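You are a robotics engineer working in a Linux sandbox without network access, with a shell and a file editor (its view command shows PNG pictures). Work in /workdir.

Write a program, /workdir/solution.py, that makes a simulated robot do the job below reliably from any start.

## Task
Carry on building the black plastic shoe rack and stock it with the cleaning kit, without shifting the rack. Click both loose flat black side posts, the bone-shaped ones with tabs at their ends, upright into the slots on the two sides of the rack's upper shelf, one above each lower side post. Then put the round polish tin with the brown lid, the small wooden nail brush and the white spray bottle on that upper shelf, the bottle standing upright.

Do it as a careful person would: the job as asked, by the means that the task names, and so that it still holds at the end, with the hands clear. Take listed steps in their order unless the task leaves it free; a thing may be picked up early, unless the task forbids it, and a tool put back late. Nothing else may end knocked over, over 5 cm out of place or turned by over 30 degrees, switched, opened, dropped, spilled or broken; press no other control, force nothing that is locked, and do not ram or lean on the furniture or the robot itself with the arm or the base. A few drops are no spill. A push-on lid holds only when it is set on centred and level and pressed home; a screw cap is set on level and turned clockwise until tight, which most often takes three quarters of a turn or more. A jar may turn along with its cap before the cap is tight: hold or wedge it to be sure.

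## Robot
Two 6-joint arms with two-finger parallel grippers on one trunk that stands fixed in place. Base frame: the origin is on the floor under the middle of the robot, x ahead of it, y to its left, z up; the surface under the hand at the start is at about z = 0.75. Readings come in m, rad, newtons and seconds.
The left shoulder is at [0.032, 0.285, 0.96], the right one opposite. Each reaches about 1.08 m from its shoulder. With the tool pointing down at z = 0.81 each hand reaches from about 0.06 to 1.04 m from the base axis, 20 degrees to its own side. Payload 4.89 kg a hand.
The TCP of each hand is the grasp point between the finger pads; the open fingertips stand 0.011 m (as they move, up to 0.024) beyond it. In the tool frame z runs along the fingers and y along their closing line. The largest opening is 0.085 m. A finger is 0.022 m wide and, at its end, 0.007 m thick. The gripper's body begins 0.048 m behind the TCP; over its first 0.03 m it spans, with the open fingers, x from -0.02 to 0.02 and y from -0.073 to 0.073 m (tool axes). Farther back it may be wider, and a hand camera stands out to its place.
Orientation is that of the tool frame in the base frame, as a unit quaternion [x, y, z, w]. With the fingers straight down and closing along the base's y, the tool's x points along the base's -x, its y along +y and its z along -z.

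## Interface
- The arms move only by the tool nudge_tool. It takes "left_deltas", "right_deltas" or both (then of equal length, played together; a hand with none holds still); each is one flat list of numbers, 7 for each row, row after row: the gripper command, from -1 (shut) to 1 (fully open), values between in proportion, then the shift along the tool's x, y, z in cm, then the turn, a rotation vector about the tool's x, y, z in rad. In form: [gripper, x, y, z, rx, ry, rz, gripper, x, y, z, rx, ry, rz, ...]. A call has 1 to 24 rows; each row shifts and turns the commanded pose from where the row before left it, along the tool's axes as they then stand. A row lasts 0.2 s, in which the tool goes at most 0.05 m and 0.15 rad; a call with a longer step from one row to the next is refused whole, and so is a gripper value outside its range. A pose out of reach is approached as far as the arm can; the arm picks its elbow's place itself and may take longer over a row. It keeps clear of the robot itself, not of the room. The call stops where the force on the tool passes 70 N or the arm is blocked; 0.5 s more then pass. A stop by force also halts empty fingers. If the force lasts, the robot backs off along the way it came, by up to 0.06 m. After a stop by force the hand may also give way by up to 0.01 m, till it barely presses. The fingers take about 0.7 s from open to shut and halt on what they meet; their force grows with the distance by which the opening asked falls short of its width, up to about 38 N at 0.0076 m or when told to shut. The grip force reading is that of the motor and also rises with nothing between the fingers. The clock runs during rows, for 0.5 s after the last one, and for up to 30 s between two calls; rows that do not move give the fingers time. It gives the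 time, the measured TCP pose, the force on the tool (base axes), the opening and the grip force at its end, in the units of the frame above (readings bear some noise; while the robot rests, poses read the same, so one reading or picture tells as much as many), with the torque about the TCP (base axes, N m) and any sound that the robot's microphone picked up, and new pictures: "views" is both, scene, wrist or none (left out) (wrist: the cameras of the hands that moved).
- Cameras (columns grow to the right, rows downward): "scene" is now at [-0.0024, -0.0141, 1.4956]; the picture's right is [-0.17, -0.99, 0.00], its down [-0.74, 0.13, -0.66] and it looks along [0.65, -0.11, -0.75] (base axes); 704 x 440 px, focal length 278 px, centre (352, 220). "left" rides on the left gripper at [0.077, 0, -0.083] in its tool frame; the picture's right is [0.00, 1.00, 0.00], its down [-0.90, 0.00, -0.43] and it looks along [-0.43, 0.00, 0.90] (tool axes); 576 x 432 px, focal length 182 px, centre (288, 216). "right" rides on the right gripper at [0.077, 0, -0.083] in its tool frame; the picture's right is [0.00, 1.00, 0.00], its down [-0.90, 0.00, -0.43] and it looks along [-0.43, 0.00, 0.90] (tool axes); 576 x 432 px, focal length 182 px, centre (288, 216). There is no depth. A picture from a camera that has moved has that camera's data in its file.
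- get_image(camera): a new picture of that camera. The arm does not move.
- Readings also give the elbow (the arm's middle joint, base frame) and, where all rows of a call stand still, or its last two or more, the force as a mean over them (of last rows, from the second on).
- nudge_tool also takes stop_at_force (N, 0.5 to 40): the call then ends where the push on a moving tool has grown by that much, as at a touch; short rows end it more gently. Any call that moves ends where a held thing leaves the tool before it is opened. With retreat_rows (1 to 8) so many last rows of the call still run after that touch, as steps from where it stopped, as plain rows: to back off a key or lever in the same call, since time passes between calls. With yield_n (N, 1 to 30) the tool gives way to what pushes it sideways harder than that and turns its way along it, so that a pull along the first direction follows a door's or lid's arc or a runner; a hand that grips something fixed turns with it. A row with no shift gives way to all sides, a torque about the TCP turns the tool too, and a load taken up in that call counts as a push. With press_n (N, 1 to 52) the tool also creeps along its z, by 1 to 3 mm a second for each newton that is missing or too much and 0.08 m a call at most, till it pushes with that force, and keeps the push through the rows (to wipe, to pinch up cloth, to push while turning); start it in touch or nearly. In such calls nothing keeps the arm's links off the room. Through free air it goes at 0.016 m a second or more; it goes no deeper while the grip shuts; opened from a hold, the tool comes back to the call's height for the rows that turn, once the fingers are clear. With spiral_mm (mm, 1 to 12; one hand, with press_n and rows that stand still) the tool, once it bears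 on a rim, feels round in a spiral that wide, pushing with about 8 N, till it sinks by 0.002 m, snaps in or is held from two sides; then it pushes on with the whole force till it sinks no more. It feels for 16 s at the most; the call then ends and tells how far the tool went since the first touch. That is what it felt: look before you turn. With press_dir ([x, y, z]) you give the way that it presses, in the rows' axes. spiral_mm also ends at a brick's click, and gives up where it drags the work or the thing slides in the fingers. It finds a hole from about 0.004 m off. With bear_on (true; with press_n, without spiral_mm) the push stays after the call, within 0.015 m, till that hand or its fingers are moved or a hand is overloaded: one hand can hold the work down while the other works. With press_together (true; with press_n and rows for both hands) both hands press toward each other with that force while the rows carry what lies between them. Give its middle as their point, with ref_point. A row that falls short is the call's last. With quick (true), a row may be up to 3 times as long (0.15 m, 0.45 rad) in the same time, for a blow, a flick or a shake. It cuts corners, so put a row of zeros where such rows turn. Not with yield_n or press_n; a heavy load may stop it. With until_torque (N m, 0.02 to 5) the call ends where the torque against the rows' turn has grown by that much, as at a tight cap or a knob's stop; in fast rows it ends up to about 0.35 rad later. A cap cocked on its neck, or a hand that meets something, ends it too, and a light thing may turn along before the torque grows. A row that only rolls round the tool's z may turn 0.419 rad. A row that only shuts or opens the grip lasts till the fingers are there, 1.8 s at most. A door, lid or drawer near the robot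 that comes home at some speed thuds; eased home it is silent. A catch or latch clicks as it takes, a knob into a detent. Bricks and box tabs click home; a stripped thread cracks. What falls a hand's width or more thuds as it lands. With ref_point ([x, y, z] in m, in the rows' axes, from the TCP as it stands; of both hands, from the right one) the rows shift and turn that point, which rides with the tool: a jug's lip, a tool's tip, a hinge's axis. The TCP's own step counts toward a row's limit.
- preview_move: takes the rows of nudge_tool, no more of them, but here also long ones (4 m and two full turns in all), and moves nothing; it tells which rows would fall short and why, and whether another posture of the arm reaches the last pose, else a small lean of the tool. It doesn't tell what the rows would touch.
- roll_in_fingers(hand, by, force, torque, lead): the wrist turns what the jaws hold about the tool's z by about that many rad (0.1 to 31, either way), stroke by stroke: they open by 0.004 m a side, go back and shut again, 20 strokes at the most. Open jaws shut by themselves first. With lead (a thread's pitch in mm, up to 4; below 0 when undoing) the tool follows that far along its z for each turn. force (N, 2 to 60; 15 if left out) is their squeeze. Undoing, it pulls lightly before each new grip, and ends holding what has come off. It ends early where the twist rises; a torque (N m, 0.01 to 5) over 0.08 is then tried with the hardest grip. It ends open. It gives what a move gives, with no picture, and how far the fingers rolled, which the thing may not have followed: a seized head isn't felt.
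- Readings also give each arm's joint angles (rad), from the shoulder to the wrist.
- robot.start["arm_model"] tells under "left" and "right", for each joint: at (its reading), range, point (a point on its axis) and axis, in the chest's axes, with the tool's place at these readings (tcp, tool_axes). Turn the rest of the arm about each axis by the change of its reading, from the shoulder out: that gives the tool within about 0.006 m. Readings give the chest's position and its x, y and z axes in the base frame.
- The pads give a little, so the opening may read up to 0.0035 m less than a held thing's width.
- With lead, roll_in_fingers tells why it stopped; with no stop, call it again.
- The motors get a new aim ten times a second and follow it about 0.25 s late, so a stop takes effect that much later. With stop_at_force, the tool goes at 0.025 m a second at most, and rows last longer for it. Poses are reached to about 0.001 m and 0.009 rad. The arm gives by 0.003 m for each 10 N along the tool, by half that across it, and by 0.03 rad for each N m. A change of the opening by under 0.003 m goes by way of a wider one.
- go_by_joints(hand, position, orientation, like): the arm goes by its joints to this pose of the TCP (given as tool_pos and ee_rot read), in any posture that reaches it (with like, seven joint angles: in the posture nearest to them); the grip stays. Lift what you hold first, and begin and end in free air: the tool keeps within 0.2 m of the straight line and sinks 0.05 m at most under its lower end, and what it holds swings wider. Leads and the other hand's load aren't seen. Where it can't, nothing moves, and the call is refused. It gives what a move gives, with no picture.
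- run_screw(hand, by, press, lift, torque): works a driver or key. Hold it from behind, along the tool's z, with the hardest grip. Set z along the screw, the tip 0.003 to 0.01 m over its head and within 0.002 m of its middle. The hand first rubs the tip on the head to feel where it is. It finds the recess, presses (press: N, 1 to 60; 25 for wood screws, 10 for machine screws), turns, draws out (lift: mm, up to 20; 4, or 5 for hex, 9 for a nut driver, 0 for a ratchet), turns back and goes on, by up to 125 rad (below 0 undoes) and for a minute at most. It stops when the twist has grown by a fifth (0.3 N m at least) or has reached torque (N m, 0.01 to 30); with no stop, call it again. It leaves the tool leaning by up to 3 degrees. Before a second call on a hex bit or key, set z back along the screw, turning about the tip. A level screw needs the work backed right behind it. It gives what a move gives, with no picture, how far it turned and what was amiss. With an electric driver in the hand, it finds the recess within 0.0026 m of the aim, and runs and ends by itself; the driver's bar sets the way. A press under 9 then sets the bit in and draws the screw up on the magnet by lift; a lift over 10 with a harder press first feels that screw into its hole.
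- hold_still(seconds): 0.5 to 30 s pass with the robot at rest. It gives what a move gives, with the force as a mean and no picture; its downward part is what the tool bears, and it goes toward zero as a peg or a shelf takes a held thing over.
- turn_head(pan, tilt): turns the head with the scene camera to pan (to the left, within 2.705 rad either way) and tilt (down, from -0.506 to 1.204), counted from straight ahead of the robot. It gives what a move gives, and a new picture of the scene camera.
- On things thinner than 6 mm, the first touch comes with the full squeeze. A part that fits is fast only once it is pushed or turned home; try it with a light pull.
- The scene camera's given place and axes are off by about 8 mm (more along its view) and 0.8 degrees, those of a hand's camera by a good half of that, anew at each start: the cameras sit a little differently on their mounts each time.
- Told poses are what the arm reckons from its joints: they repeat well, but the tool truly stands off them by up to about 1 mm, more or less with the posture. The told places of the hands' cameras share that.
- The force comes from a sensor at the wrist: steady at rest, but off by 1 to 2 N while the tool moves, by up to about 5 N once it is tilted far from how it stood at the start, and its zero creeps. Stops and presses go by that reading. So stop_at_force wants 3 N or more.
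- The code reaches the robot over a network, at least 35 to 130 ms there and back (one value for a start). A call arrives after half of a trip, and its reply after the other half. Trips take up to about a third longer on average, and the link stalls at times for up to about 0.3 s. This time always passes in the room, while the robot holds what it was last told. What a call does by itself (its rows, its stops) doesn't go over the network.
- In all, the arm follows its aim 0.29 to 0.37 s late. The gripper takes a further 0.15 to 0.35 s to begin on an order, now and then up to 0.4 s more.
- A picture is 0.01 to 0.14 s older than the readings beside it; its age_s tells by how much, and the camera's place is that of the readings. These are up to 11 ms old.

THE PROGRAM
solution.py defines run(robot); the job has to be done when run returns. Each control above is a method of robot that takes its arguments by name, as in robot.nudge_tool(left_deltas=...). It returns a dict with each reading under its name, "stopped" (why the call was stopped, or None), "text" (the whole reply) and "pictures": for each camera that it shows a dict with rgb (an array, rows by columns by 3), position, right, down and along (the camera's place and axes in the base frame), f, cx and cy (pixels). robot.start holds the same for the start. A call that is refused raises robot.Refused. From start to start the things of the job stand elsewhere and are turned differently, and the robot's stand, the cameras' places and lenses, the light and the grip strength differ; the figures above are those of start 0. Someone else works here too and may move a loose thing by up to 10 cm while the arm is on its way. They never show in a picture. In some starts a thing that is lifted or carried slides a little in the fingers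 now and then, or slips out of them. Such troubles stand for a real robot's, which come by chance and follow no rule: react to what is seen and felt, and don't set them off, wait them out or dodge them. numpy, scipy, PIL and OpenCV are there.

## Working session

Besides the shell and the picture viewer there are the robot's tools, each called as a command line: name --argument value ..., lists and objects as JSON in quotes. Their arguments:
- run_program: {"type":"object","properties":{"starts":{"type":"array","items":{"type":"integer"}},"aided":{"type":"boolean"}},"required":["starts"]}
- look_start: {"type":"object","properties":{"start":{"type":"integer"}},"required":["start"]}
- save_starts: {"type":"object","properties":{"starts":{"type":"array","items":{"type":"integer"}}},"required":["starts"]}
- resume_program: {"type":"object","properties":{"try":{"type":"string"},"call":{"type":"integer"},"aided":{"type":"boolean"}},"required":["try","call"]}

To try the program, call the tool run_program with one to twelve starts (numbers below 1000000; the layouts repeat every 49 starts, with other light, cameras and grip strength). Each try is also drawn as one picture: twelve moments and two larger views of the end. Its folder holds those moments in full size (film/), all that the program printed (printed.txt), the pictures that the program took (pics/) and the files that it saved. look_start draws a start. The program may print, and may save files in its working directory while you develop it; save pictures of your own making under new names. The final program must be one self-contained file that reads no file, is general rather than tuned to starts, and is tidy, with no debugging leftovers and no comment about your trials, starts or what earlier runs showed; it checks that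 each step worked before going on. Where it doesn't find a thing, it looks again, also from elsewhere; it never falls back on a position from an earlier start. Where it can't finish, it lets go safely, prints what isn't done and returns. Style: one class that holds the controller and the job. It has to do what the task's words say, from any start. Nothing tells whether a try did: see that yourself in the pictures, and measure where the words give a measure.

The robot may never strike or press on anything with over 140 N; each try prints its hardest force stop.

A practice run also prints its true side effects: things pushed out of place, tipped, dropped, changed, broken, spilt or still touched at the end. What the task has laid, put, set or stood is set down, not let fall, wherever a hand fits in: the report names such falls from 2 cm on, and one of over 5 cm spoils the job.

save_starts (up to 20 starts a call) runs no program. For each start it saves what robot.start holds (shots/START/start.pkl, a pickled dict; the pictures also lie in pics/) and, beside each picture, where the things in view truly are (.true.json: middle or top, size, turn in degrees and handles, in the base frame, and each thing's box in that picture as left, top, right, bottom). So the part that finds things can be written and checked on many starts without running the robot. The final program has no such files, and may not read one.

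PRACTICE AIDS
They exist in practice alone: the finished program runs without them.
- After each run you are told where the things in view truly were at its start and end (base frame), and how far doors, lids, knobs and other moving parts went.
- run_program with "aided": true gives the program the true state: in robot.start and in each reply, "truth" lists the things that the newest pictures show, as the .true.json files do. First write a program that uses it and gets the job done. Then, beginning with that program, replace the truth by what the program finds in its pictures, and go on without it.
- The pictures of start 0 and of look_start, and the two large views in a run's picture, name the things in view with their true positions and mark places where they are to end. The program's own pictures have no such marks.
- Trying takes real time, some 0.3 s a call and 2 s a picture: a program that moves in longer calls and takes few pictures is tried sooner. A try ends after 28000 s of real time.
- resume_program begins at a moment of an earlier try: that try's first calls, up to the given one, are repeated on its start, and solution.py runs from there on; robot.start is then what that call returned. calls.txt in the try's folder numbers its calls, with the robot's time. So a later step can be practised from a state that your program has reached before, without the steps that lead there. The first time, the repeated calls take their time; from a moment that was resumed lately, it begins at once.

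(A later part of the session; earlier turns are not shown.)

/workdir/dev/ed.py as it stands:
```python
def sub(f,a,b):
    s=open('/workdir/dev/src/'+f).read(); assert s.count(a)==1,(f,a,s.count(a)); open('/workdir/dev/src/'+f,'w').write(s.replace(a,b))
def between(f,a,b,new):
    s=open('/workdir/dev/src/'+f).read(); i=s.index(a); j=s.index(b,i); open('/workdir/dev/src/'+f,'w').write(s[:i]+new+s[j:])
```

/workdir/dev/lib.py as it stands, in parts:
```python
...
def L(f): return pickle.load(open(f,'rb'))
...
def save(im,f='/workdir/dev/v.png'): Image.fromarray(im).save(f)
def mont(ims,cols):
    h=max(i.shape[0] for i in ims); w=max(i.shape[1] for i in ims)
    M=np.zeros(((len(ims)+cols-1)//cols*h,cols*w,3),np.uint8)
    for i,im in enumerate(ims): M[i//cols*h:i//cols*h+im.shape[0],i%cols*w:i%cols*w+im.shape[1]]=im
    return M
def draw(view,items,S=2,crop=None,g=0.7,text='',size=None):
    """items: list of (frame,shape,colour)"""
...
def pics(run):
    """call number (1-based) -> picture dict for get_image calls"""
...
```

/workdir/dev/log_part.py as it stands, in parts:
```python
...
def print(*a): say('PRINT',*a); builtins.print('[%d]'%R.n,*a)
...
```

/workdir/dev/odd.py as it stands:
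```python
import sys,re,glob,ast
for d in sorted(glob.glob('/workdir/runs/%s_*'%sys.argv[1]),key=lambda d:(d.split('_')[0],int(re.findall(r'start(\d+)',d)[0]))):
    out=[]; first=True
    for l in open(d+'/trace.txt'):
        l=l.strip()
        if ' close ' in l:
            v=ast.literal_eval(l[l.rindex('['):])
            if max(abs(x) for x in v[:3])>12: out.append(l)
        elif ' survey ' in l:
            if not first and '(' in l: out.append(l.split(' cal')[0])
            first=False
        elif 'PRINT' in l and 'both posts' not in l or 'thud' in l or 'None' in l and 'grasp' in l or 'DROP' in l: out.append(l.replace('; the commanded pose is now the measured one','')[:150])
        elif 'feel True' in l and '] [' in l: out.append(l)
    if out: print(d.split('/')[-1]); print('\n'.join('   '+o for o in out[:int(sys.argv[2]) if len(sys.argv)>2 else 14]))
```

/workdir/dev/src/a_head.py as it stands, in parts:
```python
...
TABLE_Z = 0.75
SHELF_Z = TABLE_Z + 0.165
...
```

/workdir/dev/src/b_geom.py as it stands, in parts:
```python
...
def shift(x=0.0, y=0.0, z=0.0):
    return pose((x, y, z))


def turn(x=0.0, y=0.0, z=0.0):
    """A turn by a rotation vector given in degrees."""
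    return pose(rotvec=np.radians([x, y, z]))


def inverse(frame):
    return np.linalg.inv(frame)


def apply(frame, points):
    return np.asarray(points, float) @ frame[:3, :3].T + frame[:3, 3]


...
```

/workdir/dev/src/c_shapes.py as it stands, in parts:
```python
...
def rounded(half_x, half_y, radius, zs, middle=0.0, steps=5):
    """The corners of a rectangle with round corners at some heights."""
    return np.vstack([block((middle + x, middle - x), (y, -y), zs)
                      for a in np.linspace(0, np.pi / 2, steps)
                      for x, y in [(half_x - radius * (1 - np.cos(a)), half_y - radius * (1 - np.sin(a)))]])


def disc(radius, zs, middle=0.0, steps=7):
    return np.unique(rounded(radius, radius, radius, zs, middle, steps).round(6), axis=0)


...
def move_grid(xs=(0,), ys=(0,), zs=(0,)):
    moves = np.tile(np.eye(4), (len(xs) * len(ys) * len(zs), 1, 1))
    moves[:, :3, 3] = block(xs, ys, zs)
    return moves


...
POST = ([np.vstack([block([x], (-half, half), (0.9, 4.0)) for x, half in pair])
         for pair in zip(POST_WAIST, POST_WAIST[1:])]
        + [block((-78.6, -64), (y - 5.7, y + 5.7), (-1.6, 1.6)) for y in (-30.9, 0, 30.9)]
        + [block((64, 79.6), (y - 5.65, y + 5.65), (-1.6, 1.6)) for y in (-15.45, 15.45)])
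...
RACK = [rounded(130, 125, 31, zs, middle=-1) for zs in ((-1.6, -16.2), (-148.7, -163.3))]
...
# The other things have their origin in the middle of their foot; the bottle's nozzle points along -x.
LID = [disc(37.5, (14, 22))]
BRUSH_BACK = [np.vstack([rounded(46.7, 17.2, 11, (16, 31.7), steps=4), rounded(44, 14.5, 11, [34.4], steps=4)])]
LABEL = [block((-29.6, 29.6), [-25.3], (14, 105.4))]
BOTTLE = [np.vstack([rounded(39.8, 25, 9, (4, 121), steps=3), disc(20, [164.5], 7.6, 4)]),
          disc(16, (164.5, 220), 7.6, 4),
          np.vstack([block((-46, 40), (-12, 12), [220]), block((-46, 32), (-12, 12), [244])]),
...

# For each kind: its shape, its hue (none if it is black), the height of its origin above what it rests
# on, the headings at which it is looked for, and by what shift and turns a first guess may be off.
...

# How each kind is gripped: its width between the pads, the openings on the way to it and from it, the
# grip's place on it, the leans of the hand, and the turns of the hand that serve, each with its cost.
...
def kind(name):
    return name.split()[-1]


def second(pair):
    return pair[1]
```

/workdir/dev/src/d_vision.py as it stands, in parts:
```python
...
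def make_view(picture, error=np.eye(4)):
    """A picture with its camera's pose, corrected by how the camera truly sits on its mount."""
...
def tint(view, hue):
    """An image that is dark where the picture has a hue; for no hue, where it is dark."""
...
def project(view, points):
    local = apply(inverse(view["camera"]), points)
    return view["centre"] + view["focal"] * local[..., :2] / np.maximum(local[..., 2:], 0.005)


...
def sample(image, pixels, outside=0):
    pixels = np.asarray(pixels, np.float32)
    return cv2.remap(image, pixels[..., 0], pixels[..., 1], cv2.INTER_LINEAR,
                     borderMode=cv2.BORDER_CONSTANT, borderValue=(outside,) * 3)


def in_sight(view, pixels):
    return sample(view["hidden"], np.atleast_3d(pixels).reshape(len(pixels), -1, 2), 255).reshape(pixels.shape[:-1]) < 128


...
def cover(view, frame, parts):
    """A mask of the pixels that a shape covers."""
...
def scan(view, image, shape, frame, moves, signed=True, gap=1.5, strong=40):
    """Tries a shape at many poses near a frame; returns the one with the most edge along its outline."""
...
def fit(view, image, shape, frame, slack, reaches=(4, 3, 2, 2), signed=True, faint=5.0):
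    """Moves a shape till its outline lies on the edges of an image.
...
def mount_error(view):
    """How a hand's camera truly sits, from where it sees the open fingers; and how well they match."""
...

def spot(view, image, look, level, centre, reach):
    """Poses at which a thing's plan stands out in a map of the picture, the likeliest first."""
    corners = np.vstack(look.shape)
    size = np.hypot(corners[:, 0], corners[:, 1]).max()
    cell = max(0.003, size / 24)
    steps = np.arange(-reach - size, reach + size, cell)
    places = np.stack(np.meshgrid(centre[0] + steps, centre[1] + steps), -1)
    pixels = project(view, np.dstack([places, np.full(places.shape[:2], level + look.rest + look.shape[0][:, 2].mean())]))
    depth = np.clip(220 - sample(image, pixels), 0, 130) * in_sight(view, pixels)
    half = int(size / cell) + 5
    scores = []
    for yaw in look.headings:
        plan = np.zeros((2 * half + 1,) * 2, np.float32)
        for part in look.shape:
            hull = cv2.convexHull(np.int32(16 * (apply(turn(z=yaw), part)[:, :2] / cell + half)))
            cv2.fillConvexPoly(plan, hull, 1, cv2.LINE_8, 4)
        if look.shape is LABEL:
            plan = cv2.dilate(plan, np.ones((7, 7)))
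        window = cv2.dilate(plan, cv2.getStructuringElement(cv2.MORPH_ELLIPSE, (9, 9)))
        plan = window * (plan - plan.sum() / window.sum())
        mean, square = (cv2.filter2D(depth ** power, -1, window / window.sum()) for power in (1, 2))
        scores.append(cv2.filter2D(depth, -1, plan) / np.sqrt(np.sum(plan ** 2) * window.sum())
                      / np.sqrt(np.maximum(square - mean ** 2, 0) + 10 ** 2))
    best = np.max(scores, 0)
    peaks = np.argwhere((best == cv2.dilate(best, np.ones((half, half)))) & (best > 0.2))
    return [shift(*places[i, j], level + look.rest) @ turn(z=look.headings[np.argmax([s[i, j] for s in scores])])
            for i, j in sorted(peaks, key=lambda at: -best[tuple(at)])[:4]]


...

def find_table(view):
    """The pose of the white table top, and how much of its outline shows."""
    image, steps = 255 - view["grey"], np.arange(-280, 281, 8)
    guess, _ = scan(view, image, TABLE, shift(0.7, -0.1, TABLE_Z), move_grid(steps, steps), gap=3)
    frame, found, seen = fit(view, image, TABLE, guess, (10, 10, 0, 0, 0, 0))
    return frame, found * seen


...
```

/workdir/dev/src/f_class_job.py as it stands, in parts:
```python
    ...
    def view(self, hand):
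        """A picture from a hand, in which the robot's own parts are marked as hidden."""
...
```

```bash
cd /workdir; python3 dev/odd.py 020 20; for s in 22 25; do echo == $s; sed -n '/grasp brush/,$p' runs/020_start$s/trace.txt | cut -c1-170 | head -50; done
```

```text
020_start18
   [81 192s]    !  stopped in row 13 (left hand): the held thing left the tool heard: thud
   [81 192s] PRINT the brush slipped out of the fingers
   [87 201s] survey brush(732.7 298.8 750.0 | 77.7)
020_start20
   [21 45s] feel True [10.4, -0.1, -2.6] [-16.7, -0.1, -0.4, -0.2, 0.2, -0.1]
   [85 198s]    !  stopped in row 16 (left hand): the held thing left the tool heard: thud
   [85 198s] PRINT the brush slipped out of the fingers
   [90 205s] survey brush(835.1 357.3 750.0 | 74.6)
   [92 216s] PRINT the brush is not where it was
   [99 236s] PRINT the brush is not where it was
   [106 256s] PRINT the brush is not where it was
   [113 275s] PRINT the brush is not where it was
   [120 295s] PRINT the brush is not where it was
   [127 315s] PRINT the brush is not where it was
   [130 322s] PRINT not done: brush, bottle
020_start22
   [99 246s]    !  stopped in row 10 (right hand): the held thing left the tool heard: thud
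   [99 246s] PRINT the bottle slipped out of the fingers
   [104 255s] survey bottle(456.0 68.2 750.0 | -27.0)
   [112 282s]    !  stopped in row 14 (right hand): the held thing left the tool heard: thud
   [112 282s] PRINT the bottle slipped out of the fingers
   [117 291s] survey bottle(491.3 85.3 750.0 | -43.5)
020_start24
   [80 192s] PRINT the brush is not in the fingers
   [86 203s] survey brush(594.6 317.4 750.0 | 103.0)
020_start25
   [36 90s] survey bottle(399.1 -117.5 750.0 | 83.7)
   [92 232s]    !  stopped in row 13 (left hand): the held thing left the tool heard: thud
   [92 232s] PRINT the brush slipped out of the fingers
   [100 255s] survey brush(717.6 277.1 750.0 | 41.7)
   [107 271s] PRINT the brush slipped out of the fingers
== 22
[72 168s] grasp brush ('left', 12, 180)
[74 178s] close brush (922.5 195.9 750.0 | 150.1) [-0.5, -0.8, 0.0, 0.0, 0.0, 0.3]
[77 184s] feel False [-0.1, -0.2, 0.0] 
[82 203s]    !  stopped in row 23 (left hand): the force on the tool changed by as much as was asked; the commanded pose now lies on the row's line, as far along as the t
[82 203s] feel True [-1.5, 0.5, -12.0] (828.9 -97.9 915.1 | -13.3)
[82 203s] let go (828.9 -97.9 915.1 | -13.3) open 0.0356 [0.0, 0.6, 1.2]
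[86 209s] close brush (829.2 -98.2 915.0 | -13.2) [-0.5, 0.2, 0.0, 0.0, 0.0, 0.1]
[90 216s] survey cal [0.96, 0.91]
[90 216s] grasp bottle ('right', -20, 180)
[92 227s] bottlefit 0.83 1.00
[92 227s] close bottle (469.8 -7.2 750.0 | -86.6) [-2.1, -0.1, 0.0, 0.0, 0.0, 1.0]
[95 233s] feel False [0.5, -0.1, 0.3] 
[99 246s]    !  stopped in row 10 (right hand): the held thing left the tool; the commanded pose is now the measured one heard: thud
[99 246s] PRINT the bottle slipped out of the fingers
[104 255s] survey bottle(456.0 68.2 750.0 | -27.0) cal [0.96, 0.91]
[104 255s] grasp bottle ('right', -20, 0)
[106 267s] bottlefit 0.77 1.00
[106 267s] close bottle (452.7 70.2 750.0 | -24.9) [-3.8, 0.3, 0.0, 0.0, 0.0, 2.1]
[109 274s] feel False [-0.1, 0.0, 0.5] 
[112 282s]    !  stopped in row 14 (right hand): the held thing left the tool; the commanded pose is now the measured one heard: thud
[112 282s] PRINT the bottle slipped out of the fingers
[117 291s] survey bottle(491.3 85.3 750.0 | -43.5) cal [0.96, 0.91]
[117 291s] grasp bottle ('right', -20, 0)
[119 303s] bottlefit 0.81 1.00
[119 303s] close bottle (488.3 88.0 750.0 | -42.2) [-4.0, 0.0, 0.0, 0.0, 0.0, 1.4]
[122 310s] feel False [-0.0, 0.2, 0.7] 
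[127 328s]    !  stopped in row 22 (right hand): the force on the tool changed by as much as was asked; the commanded pose now lies on the row's line, as far along as the
[127 328s] feel True [5.6, 0.0, -14.8] (893.1 -171.5 918.8 | -148.3)
[127 328s] let go (893.1 -171.5 918.8 | -148.3) open 0.0248 [-0.1, 0.0, -3.0]
[131 334s] bottlefit 0.86 1.00
[131 334s] close bottle (894.0 -171.4 915.0 | -148.6) [-0.2, -0.1, 0.0, 0.0, 0.0, -0.3]
[133 344s] PRINT both posts are clicked in and the kit is on the shelf
[133 344s] cpu 53
== 25
[84 212s] grasp brush ('left', 12, 0)
[86 219s] close brush (655.2 260.3 750.0 | 45.7) [-0.5, -0.7, 0.0, 0.0, 0.0, -0.0]
[89 225s] feel False [0.4, 0.0, 0.4] 
[92 232s]    !  stopped in row 13 (left hand): the held thing left the tool; the commanded pose is now the measured one heard: thud
[92 232s] PRINT the brush slipped out of the fingers
[100 255s] survey brush(717.6 277.1 750.0 | 41.7) cal [0.9, 0.91]
[100 255s] grasp brush ('left', 12, 0)
[102 261s] close brush (717.6 277.1 750.0 | 41.8) [-0.1, 0.0, 0.0, 0.0, 0.0, 0.0]
[105 267s] feel False [0.2, 0.2, -0.8] 
[107 271s]    !  stopped in row 7 (left hand): the held thing left the tool; the commanded pose is now the measured one
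[107 271s] PRINT the brush slipped out of the fingers
[115 295s] survey cal [0.9, 0.91]
[115 295s] grasp brush ('left', 12, 0)
[117 301s] close brush (716.8 276.5 750.0 | 41.7) [-0.2, 0.2, 0.0, 0.0, 0.0, 0.1]
[120 307s] feel False [0.5, 0.3, -0.0] 
[125 326s]    !  stopped in row 23 (left hand): the force on the tool changed by as much as was asked; the commanded pose now lies on the row's line, as far along as the 
[125 326s] feel True [-3.7, 0.9, -11.5] (829.8 4.6 915.0 | 1.9)
[125 326s] let go (829.8 4.6 915.0 | 1.9) open 0.0357 [-0.3, -0.2, 1.7]
[129 332s] close brush (830.5 5.0 915.0 | 2.2) [1.9, 1.1, 0.0, 0.0, 0.0, 0.2]
[135 353s] survey cal [0.94, 0.91]
[135 353s] grasp bottle ('right', 32, 180)
[137 361s] bottlefit 0.81 1.00
[137 361s] close bottle (399.2 -118.0 750.0 | 85.1) [3.6, -1.3, 0.0, 0.0, 0.0, 1.2]
[140 368s] feel False [-0.4, -0.1, 0.1] 
[145 386s]    !  stopped in row 20 (right hand): the force on the tool changed by as much as was asked; the commanded pose now lies on the row's line, as far along as the
[145 386s] feel True [-8.3, 0.1, -14.6] (892.8 -70.1 919.8 | 16.7)
[146 387s]    !  stopped in row 3 (right hand): the force on the tool changed by as much as was asked; the commanded pose now lies on the row's line, as far along as the 
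[146 387s] feel True [-8.2, -0.3, -14.5] (893.0 -70.0 919.7 | 17.2)
[147 388s]    !  stopped in row 3 (right hand): the force on the tool changed by as much as was asked; the commanded pose now lies on the row's line, as far along as the 
[147 388s] feel True [-8.1, 0.7, -14.8] (892.5 -69.7 919.8 | 17.2)
[147 388s] let go (892.5 -69.7 919.8 | 17.2) open 0.0248 [0.6, -2.4, -2.0]
[151 394s] bottlefit 0.86 1.00
[151 394s] close bottle (891.4 -68.7 915.0 | 17.1) [-1.7, 0.8, 0.0, 0.0, 0.0, 0.1]
[152 399s] PRINT both posts are clicked in and the kit is on the shelf
[152 399s] cpu 77
```

```bash
cd /workdir; grep -h "slipped\|not in the fingers" runs/01[3-8]*/printed.txt runs/020*/printed.txt | sed 's/\[[0-9]*\] //' | sort | uniq -c; cd dev; cat > t31.py <<'E'
from lib import *
D=L('drops.pkl')
def vw(d,p): return make_view(dict(p,rgb=np.array(Image.open(p['file']).convert('RGB'))),d['mount'][p['hand']])
if __name__=='__main__':
  ims=[]
  for d in D:
    for p,c in d['close']:
        t=min(d['truth'],key=lambda t:np.linalg.norm(np.array(t['centre'])-c))
        if t['tilt']>10 and ('brush' in t['name'] or 'tin' in t['name']):
            print(d['run'],t)
            v=vw(d,p); u=project(v,c).astype(int); r=70
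            ims.append(draw(v,[],crop=[u[0]-r,u[1]-r,u[0]+r,u[1]+r],size=300,text='%s %s %s'%(d['run'][-7:],t['name'][-6:],t['tilt']),g=1))
            for q in d['park']:
                v=vw(d,q); u=project(v,c).astype(int); r=30
                ims.append(draw(v,[],crop=[u[0]-r,u[1]-r,u[0]+r,u[1]+r],size=300,g=1))
  log,P=pics('/workdir/runs/020_start20'); c=[0.845,0.355,0.767]
  for n in sorted(P):
    if 86<n<93:
        v=make_view(P[n]); u=project(v,c).astype(int); r=70 if n==92 else 30
        ims.append(draw(v,[],crop=[u[0]-r,u[1]-r,u[0]+r,u[1]+r],size=300,g=1,text=str(n)))
  save(mont(ims,6))
E
python3 t31.py
```

```text
      1     raise RuntimeError(f"the {name} is not in the fingers")
      1 RuntimeError: the brush is not in the fingers
      2 the bottle slipped out of the fingers
      1 the brush is not in the fingers
      5 the brush slipped out of the fingers
/workdir/runs/019_start0 {'name': 'nail brush', 'centre': [0.932, 0.104, 0.767], 'size': [0.095, 0.036, 0.034], 'yaw': -146.0, 'tilt': 77, 'foot_top_z': [0.746, 0.789]}
/workdir/runs/019_start7 {'name': 'nail brush', 'centre': [0.698, 0.062, 0.767], 'size': [0.095, 0.036, 0.034], 'yaw': -130.0, 'tilt': 180, 'foot_top_z': [0.75, 0.784]}
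/workdir/runs/019_start9 {'name': 'brown shoe polish tin', 'centre': [0.707, 0.148, 0.763], 'size': [0.072, 0.072, 0.02], 'yaw': 119.0, 'tilt': 180, 'foot_top_z': [0.753, 0.773]}
```

View /workdir/dev/v.png

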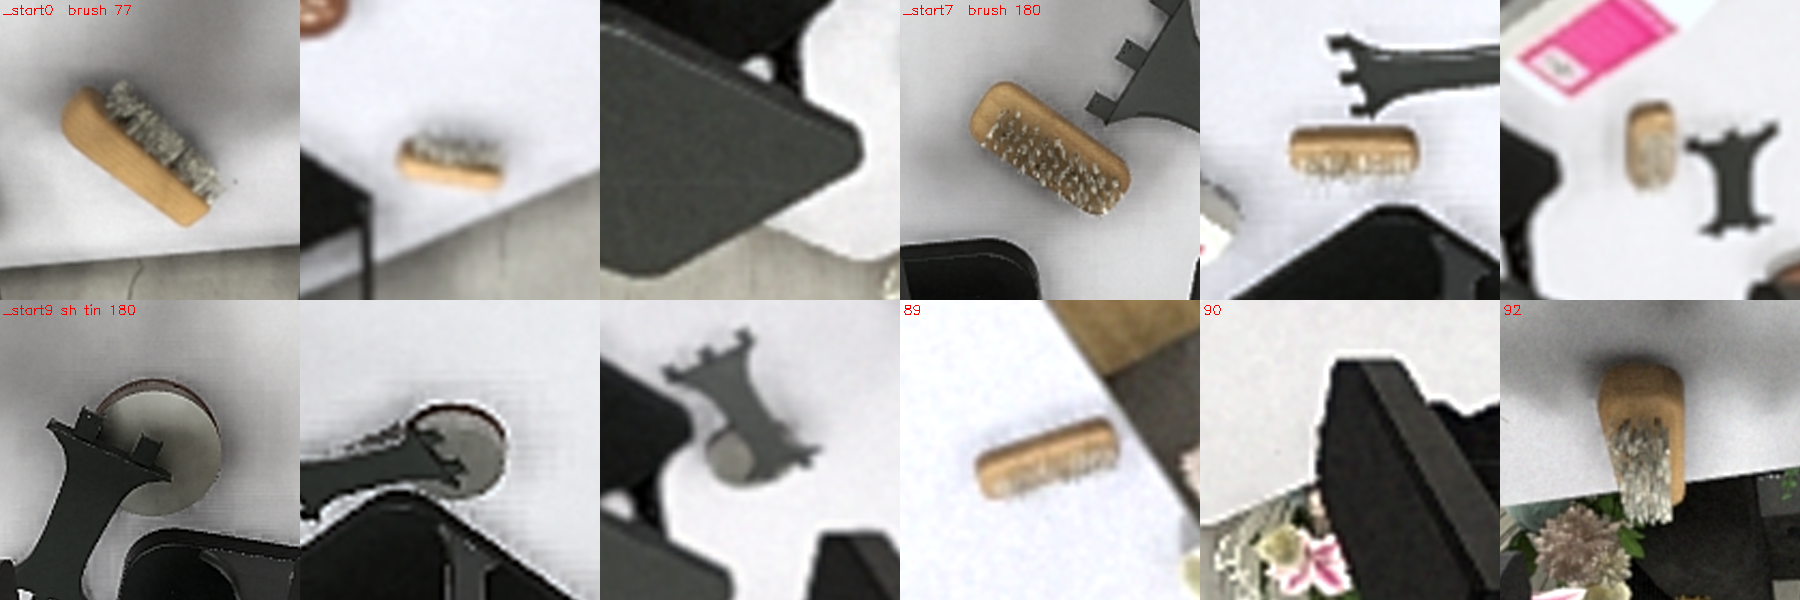

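```bash
cd /workdir; ls runs | cut -d_ -f1 | uniq -c | tr '\n' ' '; echo; python3 - <<'E'
import glob,pickle
for d in sorted(glob.glob('/workdir/runs/*_start*')):
    if '/019' in d: continue
    try: log,st=pickle.load(open(d+'/log.pkl','rb'))
    except Exception: continue
    prev={}
    for k,kw,r in log:
        if r.get('stopped') and 'left the tool' in r['stopped']:
            h='left' if 'left_deltas' in kw else 'right'
            print(d[-12:],h,'open before',prev.get(h+'_opening'),'z %.3f'%r[h+'_tool_pos'][2],'t',r['time_s'], 'force', prev.get(h+'_gripper_force'))
        if 'left_opening' in r: prev=r
E
cat runs/020_start18/calls.txt | sed -n 76,83p | cut -c1-150
```

```text
      1 004       1 005       1 006       1 007       1 008       1 009       1 010       2 011      10 012       1 013       6 014      12 015       2 016       1 017       1 018      10 019      12 020 
s/014_start3 right open before 0.0252 z 1.181 t 235.8 force 19.6
/016_start48 left open before 0.0359 z 1.069 t 272.9 force 27.6
/020_start18 left open before 0.0356 z 1.070 t 191.6 force 39.3
/020_start20 left open before 0.0356 z 1.052 t 198.1 force 43.5
/020_start22 right open before 0.0248 z 1.251 t 246.2 force 42.8
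/020_start22 right open before 0.0248 z 1.206 t 281.6 force 42.5
/020_start25 left open before 0.0357 z 1.056 t 232.0 force 41.7
/020_start25 left open before 0.0357 z 0.819 t 271.3 force 41.9
76 179.9 s nudge_tool
77 181.4 s nudge_tool
78 184.3 s nudge_tool
79 186.0 s nudge_tool
80 188.2 s nudge_tool
81 191.6 s nudge_tool
82 193.1 s nudge_tool
83 194.4 s nudge_tool
```

```bash
cd /workdir/dev; cat > t32.py <<'E'
from t31 import *
ims=[]
for d in D:
    for p,c in d['close']:
        t=min(d['truth'],key=lambda t:np.linalg.norm(np.array(t['centre'])-c))
        if t['tilt']>10 and 'bottle' in t['name']:
            print(d['run'],t)
            v=vw(d,p); u=project(v,c).astype(int); r=200
            ims.append(draw(v,[],crop=[u[0]-r,u[1]-r,u[0]+r,u[1]+r],size=330,text='%s %s %s'%(d['run'][-7:],t['name'][-6:],t['tilt']),g=1))
            for q in d['park']:
                v=vw(d,q); u=project(v,c).astype(int); r=70
                ims.append(draw(v,[],crop=[u[0]-r,u[1]-r,u[0]+r,u[1]+r],size=330,g=1))
save(mont(ims,6))
E
python3 t32.py
```

```text
/workdir/runs/019_start0 {'name': 'shoe cleaner spray bottle', 'centre': [0.486, -0.126, 0.775], 'size': [0.099, 0.05, 0.245], 'yaw': 91.0, 'tilt': 90, 'foot_top_z': [0.75, 0.8]}
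/workdir/runs/019_start1 {'name': 'shoe cleaner spray bottle', 'centre': [0.613, 0.195, 0.799], 'size': [0.099, 0.05, 0.245], 'yaw': -111.0, 'tilt': 90, 'foot_top_z': [0.75, 0.849]}
/workdir/runs/019_start6 {'name': 'shoe cleaner spray bottle', 'centre': [0.435, -0.171, 0.775], 'size': [0.099, 0.05, 0.245], 'yaw': -65.0, 'tilt': 90, 'foot_top_z': [0.75, 0.8]}
/workdir/runs/019_start7 {'name': 'shoe cleaner spray bottle', 'centre': [0.566, -0.085, 0.775], 'size': [0.099, 0.05, 0.245], 'yaw': -93.0, 'tilt': 90, 'foot_top_z': [0.75, 0.8]}
```

View /workdir/dev/v.png

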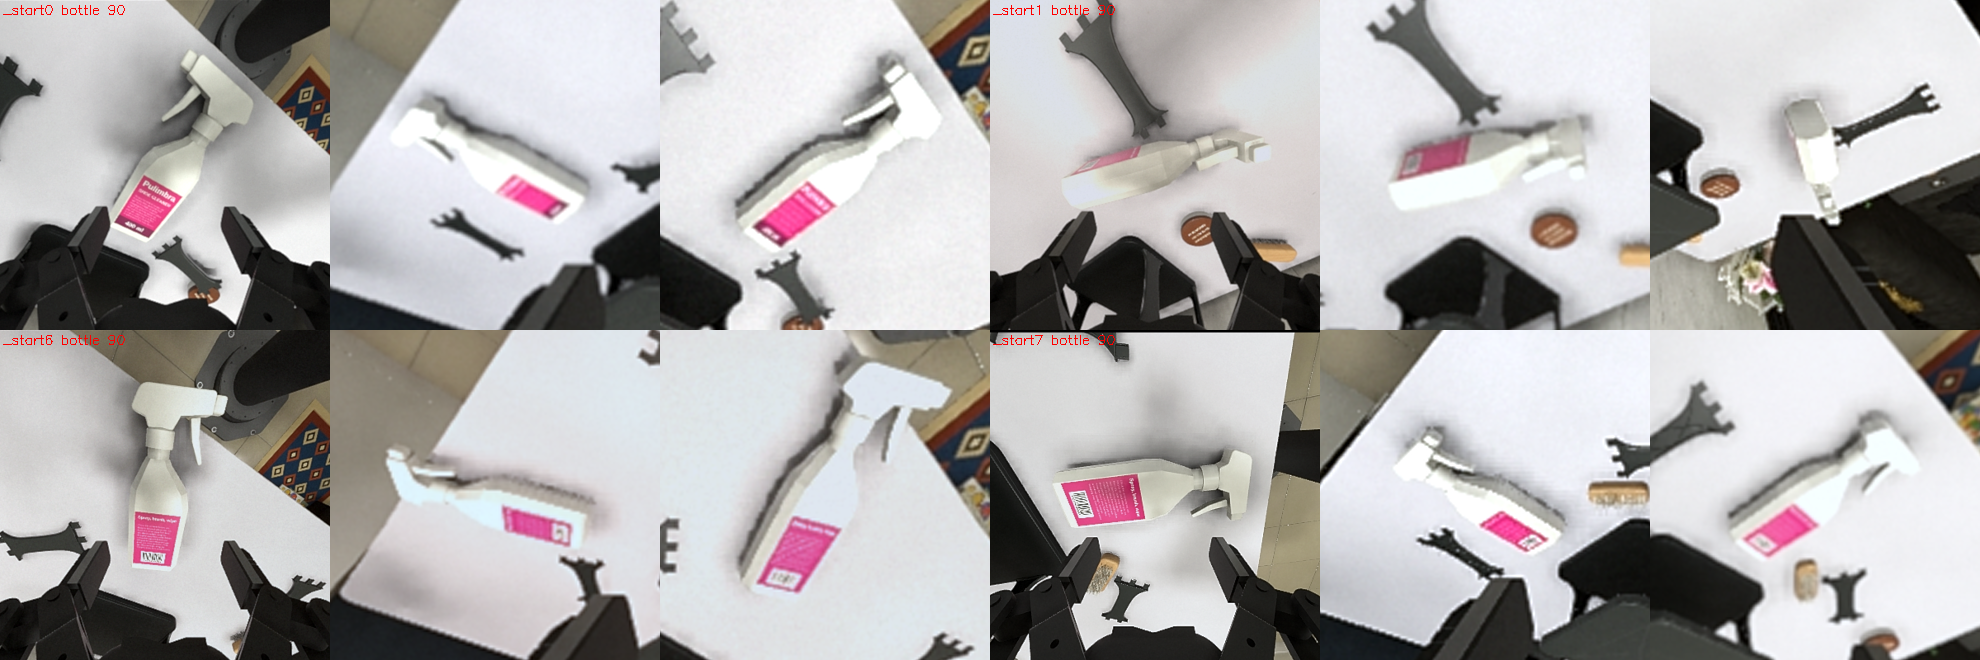

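```bash
cd /workdir/dev; cp -r src src_v1; cat > e1.py <<'E'
from ed import *
between('c_shapes.py','LID = [disc','LABEL =','''LID = [disc(37.5, (14, 22))]
TIN = LID + [disc(35, (0, 14))]
BRUSH_BACK = [np.vstack([rounded(46.7, 17.2, 11, (16, 31.7), steps=4), rounded(44, 14.5, 11, [34.4], steps=4)])]
BRISTLES = [rounded(39, 13, 6, (0, 16), steps=3)]
''')
between('c_shapes.py','# For each kind: its shape','# How each kind','''# For each kind of thing and each way in which it may lie, the proper one first: its pose over the place
# where it rests, the shape that shows, that shape's hue (none if it is dark), the headings at which it
# is looked for, and by what shift and turns a first guess may be off.
Look = collections.namedtuple("Look", "rest shape hue headings doubt")
LOOKS = {
    "rack": Look(shift(z=SHELF_Z - TABLE_Z), RACK, None, range(-24, 25, 8), (72, range(-16, 17, 4))),
    "post": Look(shift(z=0.0026), POST, None, range(0, 360, 10), (8, (-4, 0, 4, 176, 180, 184))),
    "tin": Look(shift(), LID, 27, [0], (8, [0])),
    "upturned tin": Look(shift(z=0.022) @ turn(x=180), TIN, None, [0], (8, [0])),
    "brush": Look(shift(), BRUSH_BACK, 54, range(0, 180, 15), (8, (-5, 0, 5))),
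    "upturned brush": Look(shift(z=0.0344) @ turn(x=180), BRUSH_BACK, 54, range(0, 180, 15), (8, (-5, 0, 5))),
    "sideways brush": Look(shift(y=0.017, z=0.0172) @ turn(x=90), BRUSH_BACK, 54, range(0, 360, 15), (12, (-5, 0, 5))),
    "bottle": Look(shift(), LABEL, -19, range(0, 180, 30), (36, range(0, 360, 15))),
    "flat bottle": Look(shift(x=-0.0597, z=0.025) @ turn(z=-90) @ turn(x=-90), LABEL, -19, range(0, 180, 15), (8, (-5, 0, 5))),
    "sideways bottle": Look(shift(x=-0.0597, z=0.04) @ turn(y=90), LABEL, -19, range(0, 180, 30), (36, range(0, 360, 15))),
}

''')
sub('c_shapes.py','''def second(pair):''','''def lies(name):
    return [lie for lie in LOOKS if kind(lie) == kind(name)]


def lie_of(name, frame):
    """The way of lying that a thing's pose comes nearest to."""
    return max(lies(name), key=lambda lie: LOOKS[lie].rest[2, :3] @ frame[2, :3])


def laid(frame, shape):
    return [apply(frame, part) for part in shape]


def second(pair):''')
between('d_vision.py','def spot(','def find_table','''def is_upright_sheet(shape):
    return np.ptp(shape[0][:, 1]) < 1e-6


def spot(view, image, look, level, centre, reach):
    """Places and headings at which a shape's plan stands out in a map of the picture, the likeliest first."""
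    corners = np.vstack(look.shape)
    size = np.hypot(corners[:, 0], corners[:, 1]).max()
    cell = max(0.003, size / 24)
    steps = np.arange(-reach - size, reach + size, cell)
    places = np.stack(np.meshgrid(centre[0] + steps, centre[1] + steps), -1)
    pixels = project(view, np.dstack([places, np.full(places.shape[:2], level + look.shape[0][:, 2].mean())]))
    depth = np.clip(220 - sample(image, pixels), 0, 130) * in_sight(view, pixels)
    half = int(size / cell) + 5
    scores = []
    for yaw in look.headings:
        plan = np.zeros((2 * half + 1,) * 2, np.float32)
        for part in look.shape:
            hull = cv2.convexHull(np.int32(16 * (apply(turn(z=yaw), part)[:, :2] / cell + half)))
            cv2.fillConvexPoly(plan, hull, 1, cv2.LINE_8, 4)
        if is_upright_sheet(look.shape):
            plan = cv2.dilate(plan, np.ones((7, 7)))
        window = cv2.dilate(plan, cv2.getStructuringElement(cv2.MORPH_ELLIPSE, (9, 9)))
        plan = window * (plan - plan.sum() / window.sum())
        mean, square = (cv2.filter2D(depth ** power, -1, window / window.sum()) for power in (1, 2))
        scores.append(cv2.filter2D(depth, -1, plan) / np.sqrt(np.sum(plan ** 2) * window.sum())
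                      / np.sqrt(np.maximum(square - mean ** 2, 0) + 10 ** 2))
    best = np.max(scores, 0)
    peaks = np.argwhere((best == cv2.dilate(best, np.ones((half, half)))) & (best > 0.2))
    return [shift(*places[i, j], level) @ turn(z=look.headings[np.argmax([s[i, j] for s in scores])])
            for i, j in sorted(peaks, key=lambda at: -best[tuple(at)])[:4]]


def settle(view, image, look, guess):
    """Fits a shape that rests on a level surface near a guess; returns what fit returns."""
    guesses = [guess @ turn(z=yaw) for yaw in look.doubt[1]]
    if is_upright_sheet(look.shape):
        face = shift(y=look.shape[0][0, 1])
        guesses = [guess @ face @ turn(z=yaw) @ inverse(face) for yaw in look.doubt[1]]
        guesses = [g for g in guesses if apply(inverse(g), view["camera"][:3, 3])[1] < -0.06] or guesses
    moves = move_grid(*[np.linspace(-look.doubt[0], look.doubt[0], 25)] * 2)
    guess, _ = max((scan(view, image, look.shape, g, moves) for g in guesses), key=second)
    return fit(view, image, look.shape, guess, (8, 8, 0, 0, 0, 8))


def find(view, what, level, centre, reach):
    """The things of a kind that rest on a level around a point, each with how well it is seen."""
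    results = []
    for lie in lies(what):
        look = LOOKS[lie]._replace(shape=laid(LOOKS[lie].rest, LOOKS[lie].shape))
        image = tint(view, look.hue)
        for guess in spot(view, image, look, level, centre, reach):
            frame, found, seen = settle(view, image, look, guess)
            results.append((lie, frame, found, seen, image, look))
    return results


''')
E
python3 e1.py; cat > t33.py <<'E'
from t31 import *
def likeness(view,image,frame):
    wood=cover(view,frame,BRUSH_BACK)>0; br=cover(view,frame,BRISTLES)>0
    near=cv2.dilate(np.uint8(wood|br),np.ones((5,5)))>0; near&=view['hidden']==0
    if apply(inverse(frame),view['camera'][:3,3])[2]<0.016: wood&=~br
    return np.corrcoef(wood[near],-image[near])[0,1]
cases=[]
for d in D:
    for t in d['truth']:
        if 'brush' in t['name'] and t['centre'][2]<.8:
            for p in [p for p,c in d['close'] if np.linalg.norm(np.array(c)-t['centre'])<.01]+d['park'][:1]: cases.append((d['run'][-7:],t['tilt'],t['centre'],vw(d,p)))
log,P=pics('/workdir/runs/020_start20')
for n in (89,92): cases.append(('20',180,[0.845,0.355,0.767],make_view(P[n],mount_error(make_view(P[3]))[0])))
ims=[]
for name,tilt,c,v in cases:
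    out=[]
    for lie,f,found,seen,im,look in find(v,'brush',.75,c,.1):
        F=f@LOOKS[lie].rest; e=np.linalg.norm(apply(F,[0,0,.017])-c)
        if e<.04:
            k=likeness(v,im,F); out.append('%s e%.0f f%.2f k%.2f'%(lie[:4],e*1e3,found,k))
            if tilt>10: ims.append(draw(v,[(F,BRUSH_BACK,(255,0,0)),(F,BRISTLES,(0,0,255))],crop='auto',size=220,text=out[-1],g=1))
    print(name,tilt,'d%.2f'%np.linalg.norm(v['camera'][:3,3]-c),*out,sep=' | ')
save(mont(ims,7))
E
python3 t33.py
```

```text
_start0 | 77 | d0.20 | brus e1 f0.48 k0.45 | uptu e31 f0.40 k0.49 | side e1 f0.56 k0.81
_start0 | 77 | d0.79 | brus e3 f0.65 k0.71 | uptu e23 f0.68 k0.02 | side e3 f0.71 k0.60
_start1 | 0 | d0.20 | brus e0 f0.97 k0.79 | uptu e18 f0.68 k0.17 | side e14 f0.67 k0.85
_start1 | 0 | d0.73 | brus e1 f1.00 k0.86 | uptu e17 f0.97 k0.31 | side e2 f1.00 k0.30
start10 | 0 | d0.21 | brus e2 f1.00 k0.85 | uptu e12 f0.78 k0.15 | side e6 f0.69 k0.57
start10 | 0 | d0.75 | brus e4 f1.00 k0.87 | uptu e15 f1.00 k0.30 | side e6 f1.00 k0.36
_start2 | 0 | d0.21 | brus e1 f0.97 k0.82 | uptu e15 f0.63 k0.12 | side e3 f0.83 k0.54
_start2 | 0 | d0.68 | brus e3 f0.94 k0.83 | uptu e13 f0.94 k0.15 | side e8 f0.72 k0.53
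_start4 | 0 | d0.22 | brus e1 f1.00 k0.90 | uptu e4 f0.83 k0.21 | side e3 f0.55 k0.57
_start4 | 0 | d0.70 | brus e6 f1.00 k0.84 | uptu e10 f1.00 k0.19 | side e12 f0.77 k0.88
_start5 | 0 | d0.21 | brus e1 f0.98 k0.86 | uptu e10 f0.84 k0.18 | side e2 f0.55 k0.44
_start5 | 0 | d0.69 | brus e3 f1.00 k0.89 | uptu e16 f1.00 k0.37 | side e7 f1.00 k0.47
_start6 | 0 | d0.21 | brus e1 f0.95 k0.78 | uptu e11 f0.71 k0.02 | side e2 f0.85 k0.60
_start6 | 0 | d0.58 | brus e4 f1.00 k0.84 | uptu e14 f1.00 k0.56 | side e14 f0.68 k0.78
_start7 | 180 | d0.21 | brus e3 f0.76 k0.62 | uptu e1 f0.99 k0.54 | side e14 f0.41 k0.44
_start7 | 180 | d0.68 | brus e12 f1.00 k0.74 | uptu e3 f1.00 k0.33 | side e12 f1.00 k0.06
_start8 | 0 | d0.20 | brus e1 f0.98 k0.86 | uptu e17 f0.59 k0.15 | side e3 f0.77 k0.46
_start8 | 0 | d0.70 | brus e4 f1.00 k0.88 | uptu e19 f1.00 k0.31 | side e5 f1.00 k0.43
_start9 | 0 | d0.22 | brus e1 f0.99 k0.90 | uptu e4 f0.75 k0.24 | side e3 f0.52 k0.55
_start9 | 0 | d0.72 | brus e2 f1.00 k0.89 | uptu e15 f1.00 k0.27 | side e12 f0.97 k0.91
20 | 180 | d0.66 | brus e11 f0.95 k0.69 | uptu e2 f0.95 k0.40 | side e11 f0.95 k0.02
20 | 180 | d0.19 | brus e13 f0.46 k0.45 | uptu e1 f0.80 k0.52 | side e7 f0.38 k0.52
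```

View /workdir/dev/v.png

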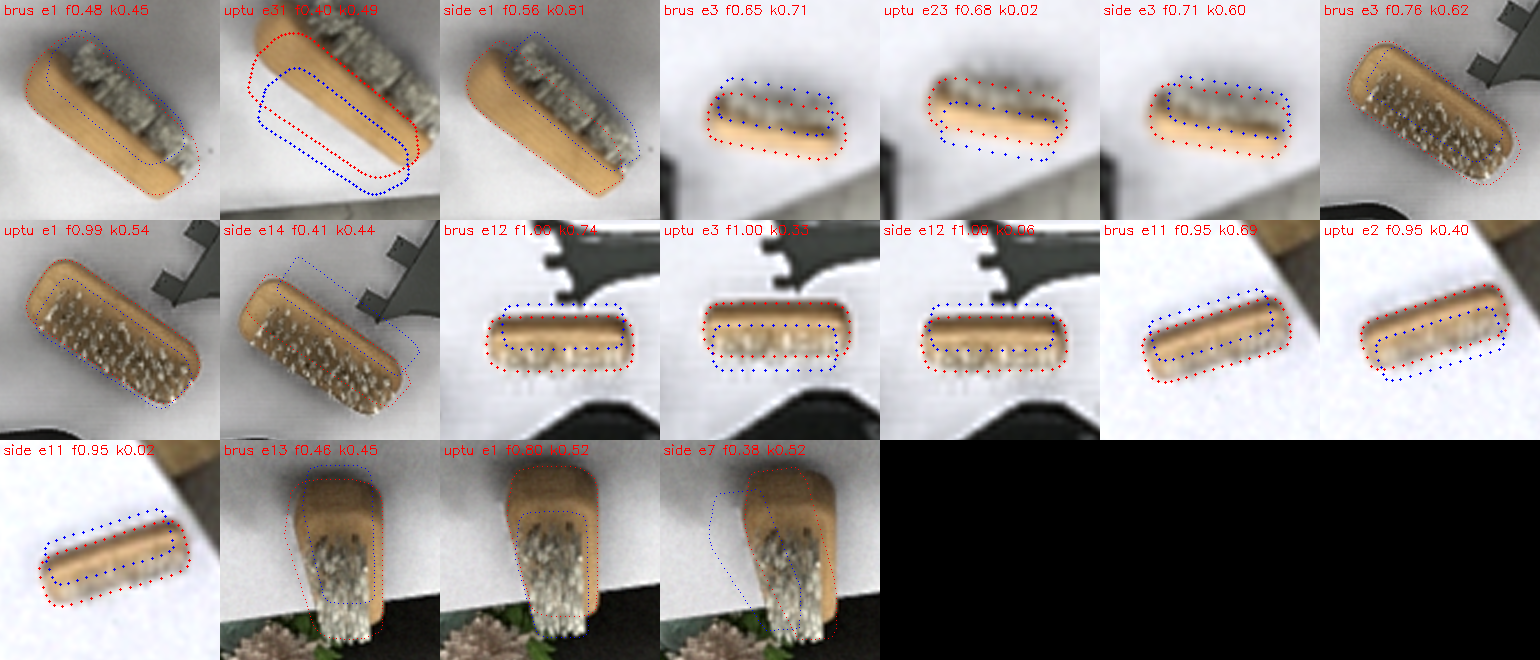

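```bash
cd /workdir/dev; cat > t34.py <<'E'
from t31 import *
cases=[]
for d in D:
    for t in d['truth']:
        if 'brush' in t['name'] and t['centre'][2]<.8:
            for p in [p for p,c in d['close'] if np.linalg.norm(np.array(c)-t['centre'])<.01]+d['park'][:1]: cases.append((d['run'][-7:],t['tilt'],t['centre'],vw(d,p)))
log,P=pics('/workdir/runs/020_start20')
for n in (89,92): cases.append(('20',180,[0.845,0.355,0.767],make_view(P[n],mount_error(make_view(P[3]))[0])))
ims=[]
for name,tilt,c,v in cases:
    out=[]
    for lie,f,found,seen,im,look in find(v,'brush',.75,c,.1):
        F=f@LOOKS[lie].rest
        if lie!='brush':
            w=dict(v,hidden=v['hidden']|cover(v,F,BRISTLES)); f,found,seen=fit(w,im,look.shape,f,(8,8,0,0,0,8)); F=f@LOOKS[lie].rest
        e=np.linalg.norm(apply(F,[0,0,.017])-c)
        if e<.04:
            b=(cover(v,F,BRISTLES)>0); wd=cover(v,F,BRUSH_BACK)>0
            if apply(inverse(F),v['camera'][:3,3])[2]<0.016: wd&=~b
            else: b&=~wd
            tex=np.abs(v['grey']-cv2.GaussianBlur(v['grey'],(0,0),1.5)); er=lambda m:cv2.erode(np.uint8(m),np.ones((3,3)))>0
            out.append('%s e%2.0f f%.2f s%.2f wood %.0f/%.1f br %.0f/%.1f'%(lie[:4],e*1e3,found,seen,220-im[er(wd)].mean(),tex[er(wd)].mean(),220-im[er(b)].mean(),tex[er(b)].mean()))
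    print(name,'%3d'%tilt,'d%.2f'%np.linalg.norm(v['camera'][:3,3]-c),*out,sep=' | ')
E
python3 t34.py 2>/dev/null
```

```text
_start0 |  77 | d0.20 | brus e 1 f0.48 s1.00 wood 48/5.2 br 1/1.6 | uptu e31 f0.57 s0.65 wood 73/3.0 br 26/2.8 | side e 1 f0.81 s0.65 wood 83/2.3 br 13/6.9
_start0 |  77 | d0.79 | brus e 3 f0.65 s1.00 wood 51/12.5 br 0/9.5 | uptu e25 f0.53 s0.65 wood 22/11.4 br 47/6.5 | side e 3 f0.95 s0.62 wood 64/3.6 br 21/12.8
_start1 |   0 | d0.20 | brus e 0 f0.97 s1.00 wood 86/2.8 br 9/4.4 | uptu e18 f0.53 s0.65 wood 81/3.3 br 82/2.6 | side e12 f0.69 s0.66 wood 93/2.3 br 8/2.0
_start1 |   0 | d0.73 | brus e 1 f1.00 s1.00 wood 84/8.2 br 2/5.3 | uptu e18 f0.96 s0.64 wood 69/12.0 br 62/5.3 | side e 2 f1.00 s0.67 wood 77/6.2 br 58/12.2
start10 |   0 | d0.21 | brus e 2 f1.00 s1.00 wood 82/3.1 br 1/5.6 | uptu e11 f0.69 s0.63 wood 68/3.1 br 78/3.9 | side e 4 f0.80 s0.64 wood 90/2.8 br 58/3.9
start10 |   0 | d0.75 | brus e 4 f1.00 s1.00 wood 85/10.1 br nan/nan | uptu e15 f1.00 s0.65 wood 65/17.5 br 68/5.7 | side e 6 f1.00 s0.65 wood 75/7.6 br 61/16.2
_start2 |   0 | d0.21 | brus e 1 f0.97 s1.00 wood 83/3.4 br 2/5.2 | uptu e12 f0.60 s0.64 wood 64/3.5 br 85/3.7 | side e 3 f0.90 s0.65 wood 94/3.1 br 58/4.0
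_start2 |   0 | d0.68 | brus e 3 f0.94 s1.00 wood 88/8.3 br nan/nan | uptu e14 f1.00 s0.62 wood 72/13.6 br 87/4.8 | side e 8 f0.86 s0.66 wood 89/6.5 br 66/14.0
_start4 |   0 | d0.22 | brus e 1 f1.00 s1.00 wood 73/2.7 br nan/nan | uptu e 3 f0.85 s0.60 wood 73/3.6 br 74/2.2 | side e 3 f0.85 s0.66 wood 75/2.6 br 66/2.6
_start4 |   0 | d0.70 | brus e 6 f1.00 s1.00 wood 84/8.8 br nan/nan | uptu e11 f1.00 s0.65 wood 71/16.6 br 78/5.4 | side e 8 f0.85 s0.65 wood 86/7.7 br 20/12.0
_start5 |   0 | d0.21 | brus e 1 f0.98 s1.00 wood 75/2.3 br nan/nan | uptu e 9 f0.72 s0.63 wood 68/2.7 br 75/2.7 | side e 2 f0.84 s0.65 wood 78/1.9 br 61/2.6
_start5 |   0 | d0.69 | brus e 3 f1.00 s1.00 wood 86/9.3 br nan/nan | uptu e16 f1.00 s0.67 wood 74/12.2 br 72/6.3 | side e 7 f1.00 s0.64 wood 82/8.0 br 64/14.3
_start6 |   0 | d0.21 | brus e 1 f0.95 s1.00 wood 69/2.6 br nan/nan | uptu e10 f0.65 s0.62 wood 50/3.4 br 74/2.6 | side e 2 f0.92 s0.64 wood 79/2.0 br 49/3.8
_start6 |   0 | d0.58 | brus e 4 f1.00 s1.00 wood 55/6.0 br nan/nan | uptu e15 f1.00 s0.65 wood 72/12.8 br 46/3.4 | side e11 f0.96 s0.68 wood 57/6.6 br 27/4.9
_start7 | 180 | d0.21 | brus e 3 f0.76 s1.00 wood 46/11.3 br nan/nan | uptu e 1 f1.00 s0.64 wood 70/5.4 br 38/13.7 | side e12 f0.25 s0.65 wood 42/12.5 br 28/4.8
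_start7 | 180 | d0.68 | brus e12 f1.00 s1.00 wood 54/20.3 br nan/nan | uptu e 4 f1.00 s0.67 wood 52/36.6 br 35/12.3 | side e13 f0.96 s0.63 wood 31/16.7 br 49/28.0
_start8 |   0 | d0.20 | brus e 1 f0.98 s1.00 wood 79/3.7 br 1/6.6 | uptu e14 f0.68 s0.64 wood 61/4.2 br 81/5.1 | side e 3 f0.84 s0.65 wood 87/3.7 br 60/4.6
_start8 |   0 | d0.70 | brus e 4 f1.00 s1.00 wood 88/10.8 br nan/nan | uptu e19 f1.00 s0.64 wood 68/15.5 br 73/7.9 | side e 5 f1.00 s0.64 wood 85/8.7 br 65/15.0
_start9 |   0 | d0.22 | brus e 1 f0.99 s1.00 wood 69/3.0 br nan/nan | uptu e 3 f0.83 s0.62 wood 67/4.7 br 69/2.7 | side e 3 f0.78 s0.66 wood 69/3.0 br 61/5.8
_start9 |   0 | d0.72 | brus e 2 f1.00 s1.00 wood 90/10.5 br nan/nan | uptu e15 f1.00 s0.65 wood 74/20.1 br 85/6.1 | side e10 f1.00 s0.67 wood 89/11.1 br 24/8.4
20 | 180 | d0.66 | brus e11 f0.95 s1.00 wood 50/15.6 br nan/nan | uptu e 6 f0.89 s0.68 wood 62/16.3 br 22/10.4 | side e16 f0.82 s0.68 wood 37/9.3 br 33/21.3
20 | 180 | d0.19 | brus e13 f0.46 s1.00 wood 31/7.9 br 1/2.5 | uptu e 1 f0.89 s0.70 wood 44/3.1 br 22/11.4 | side e 7 f0.37 s0.67 wood 33/7.8 br 3/6.4
```

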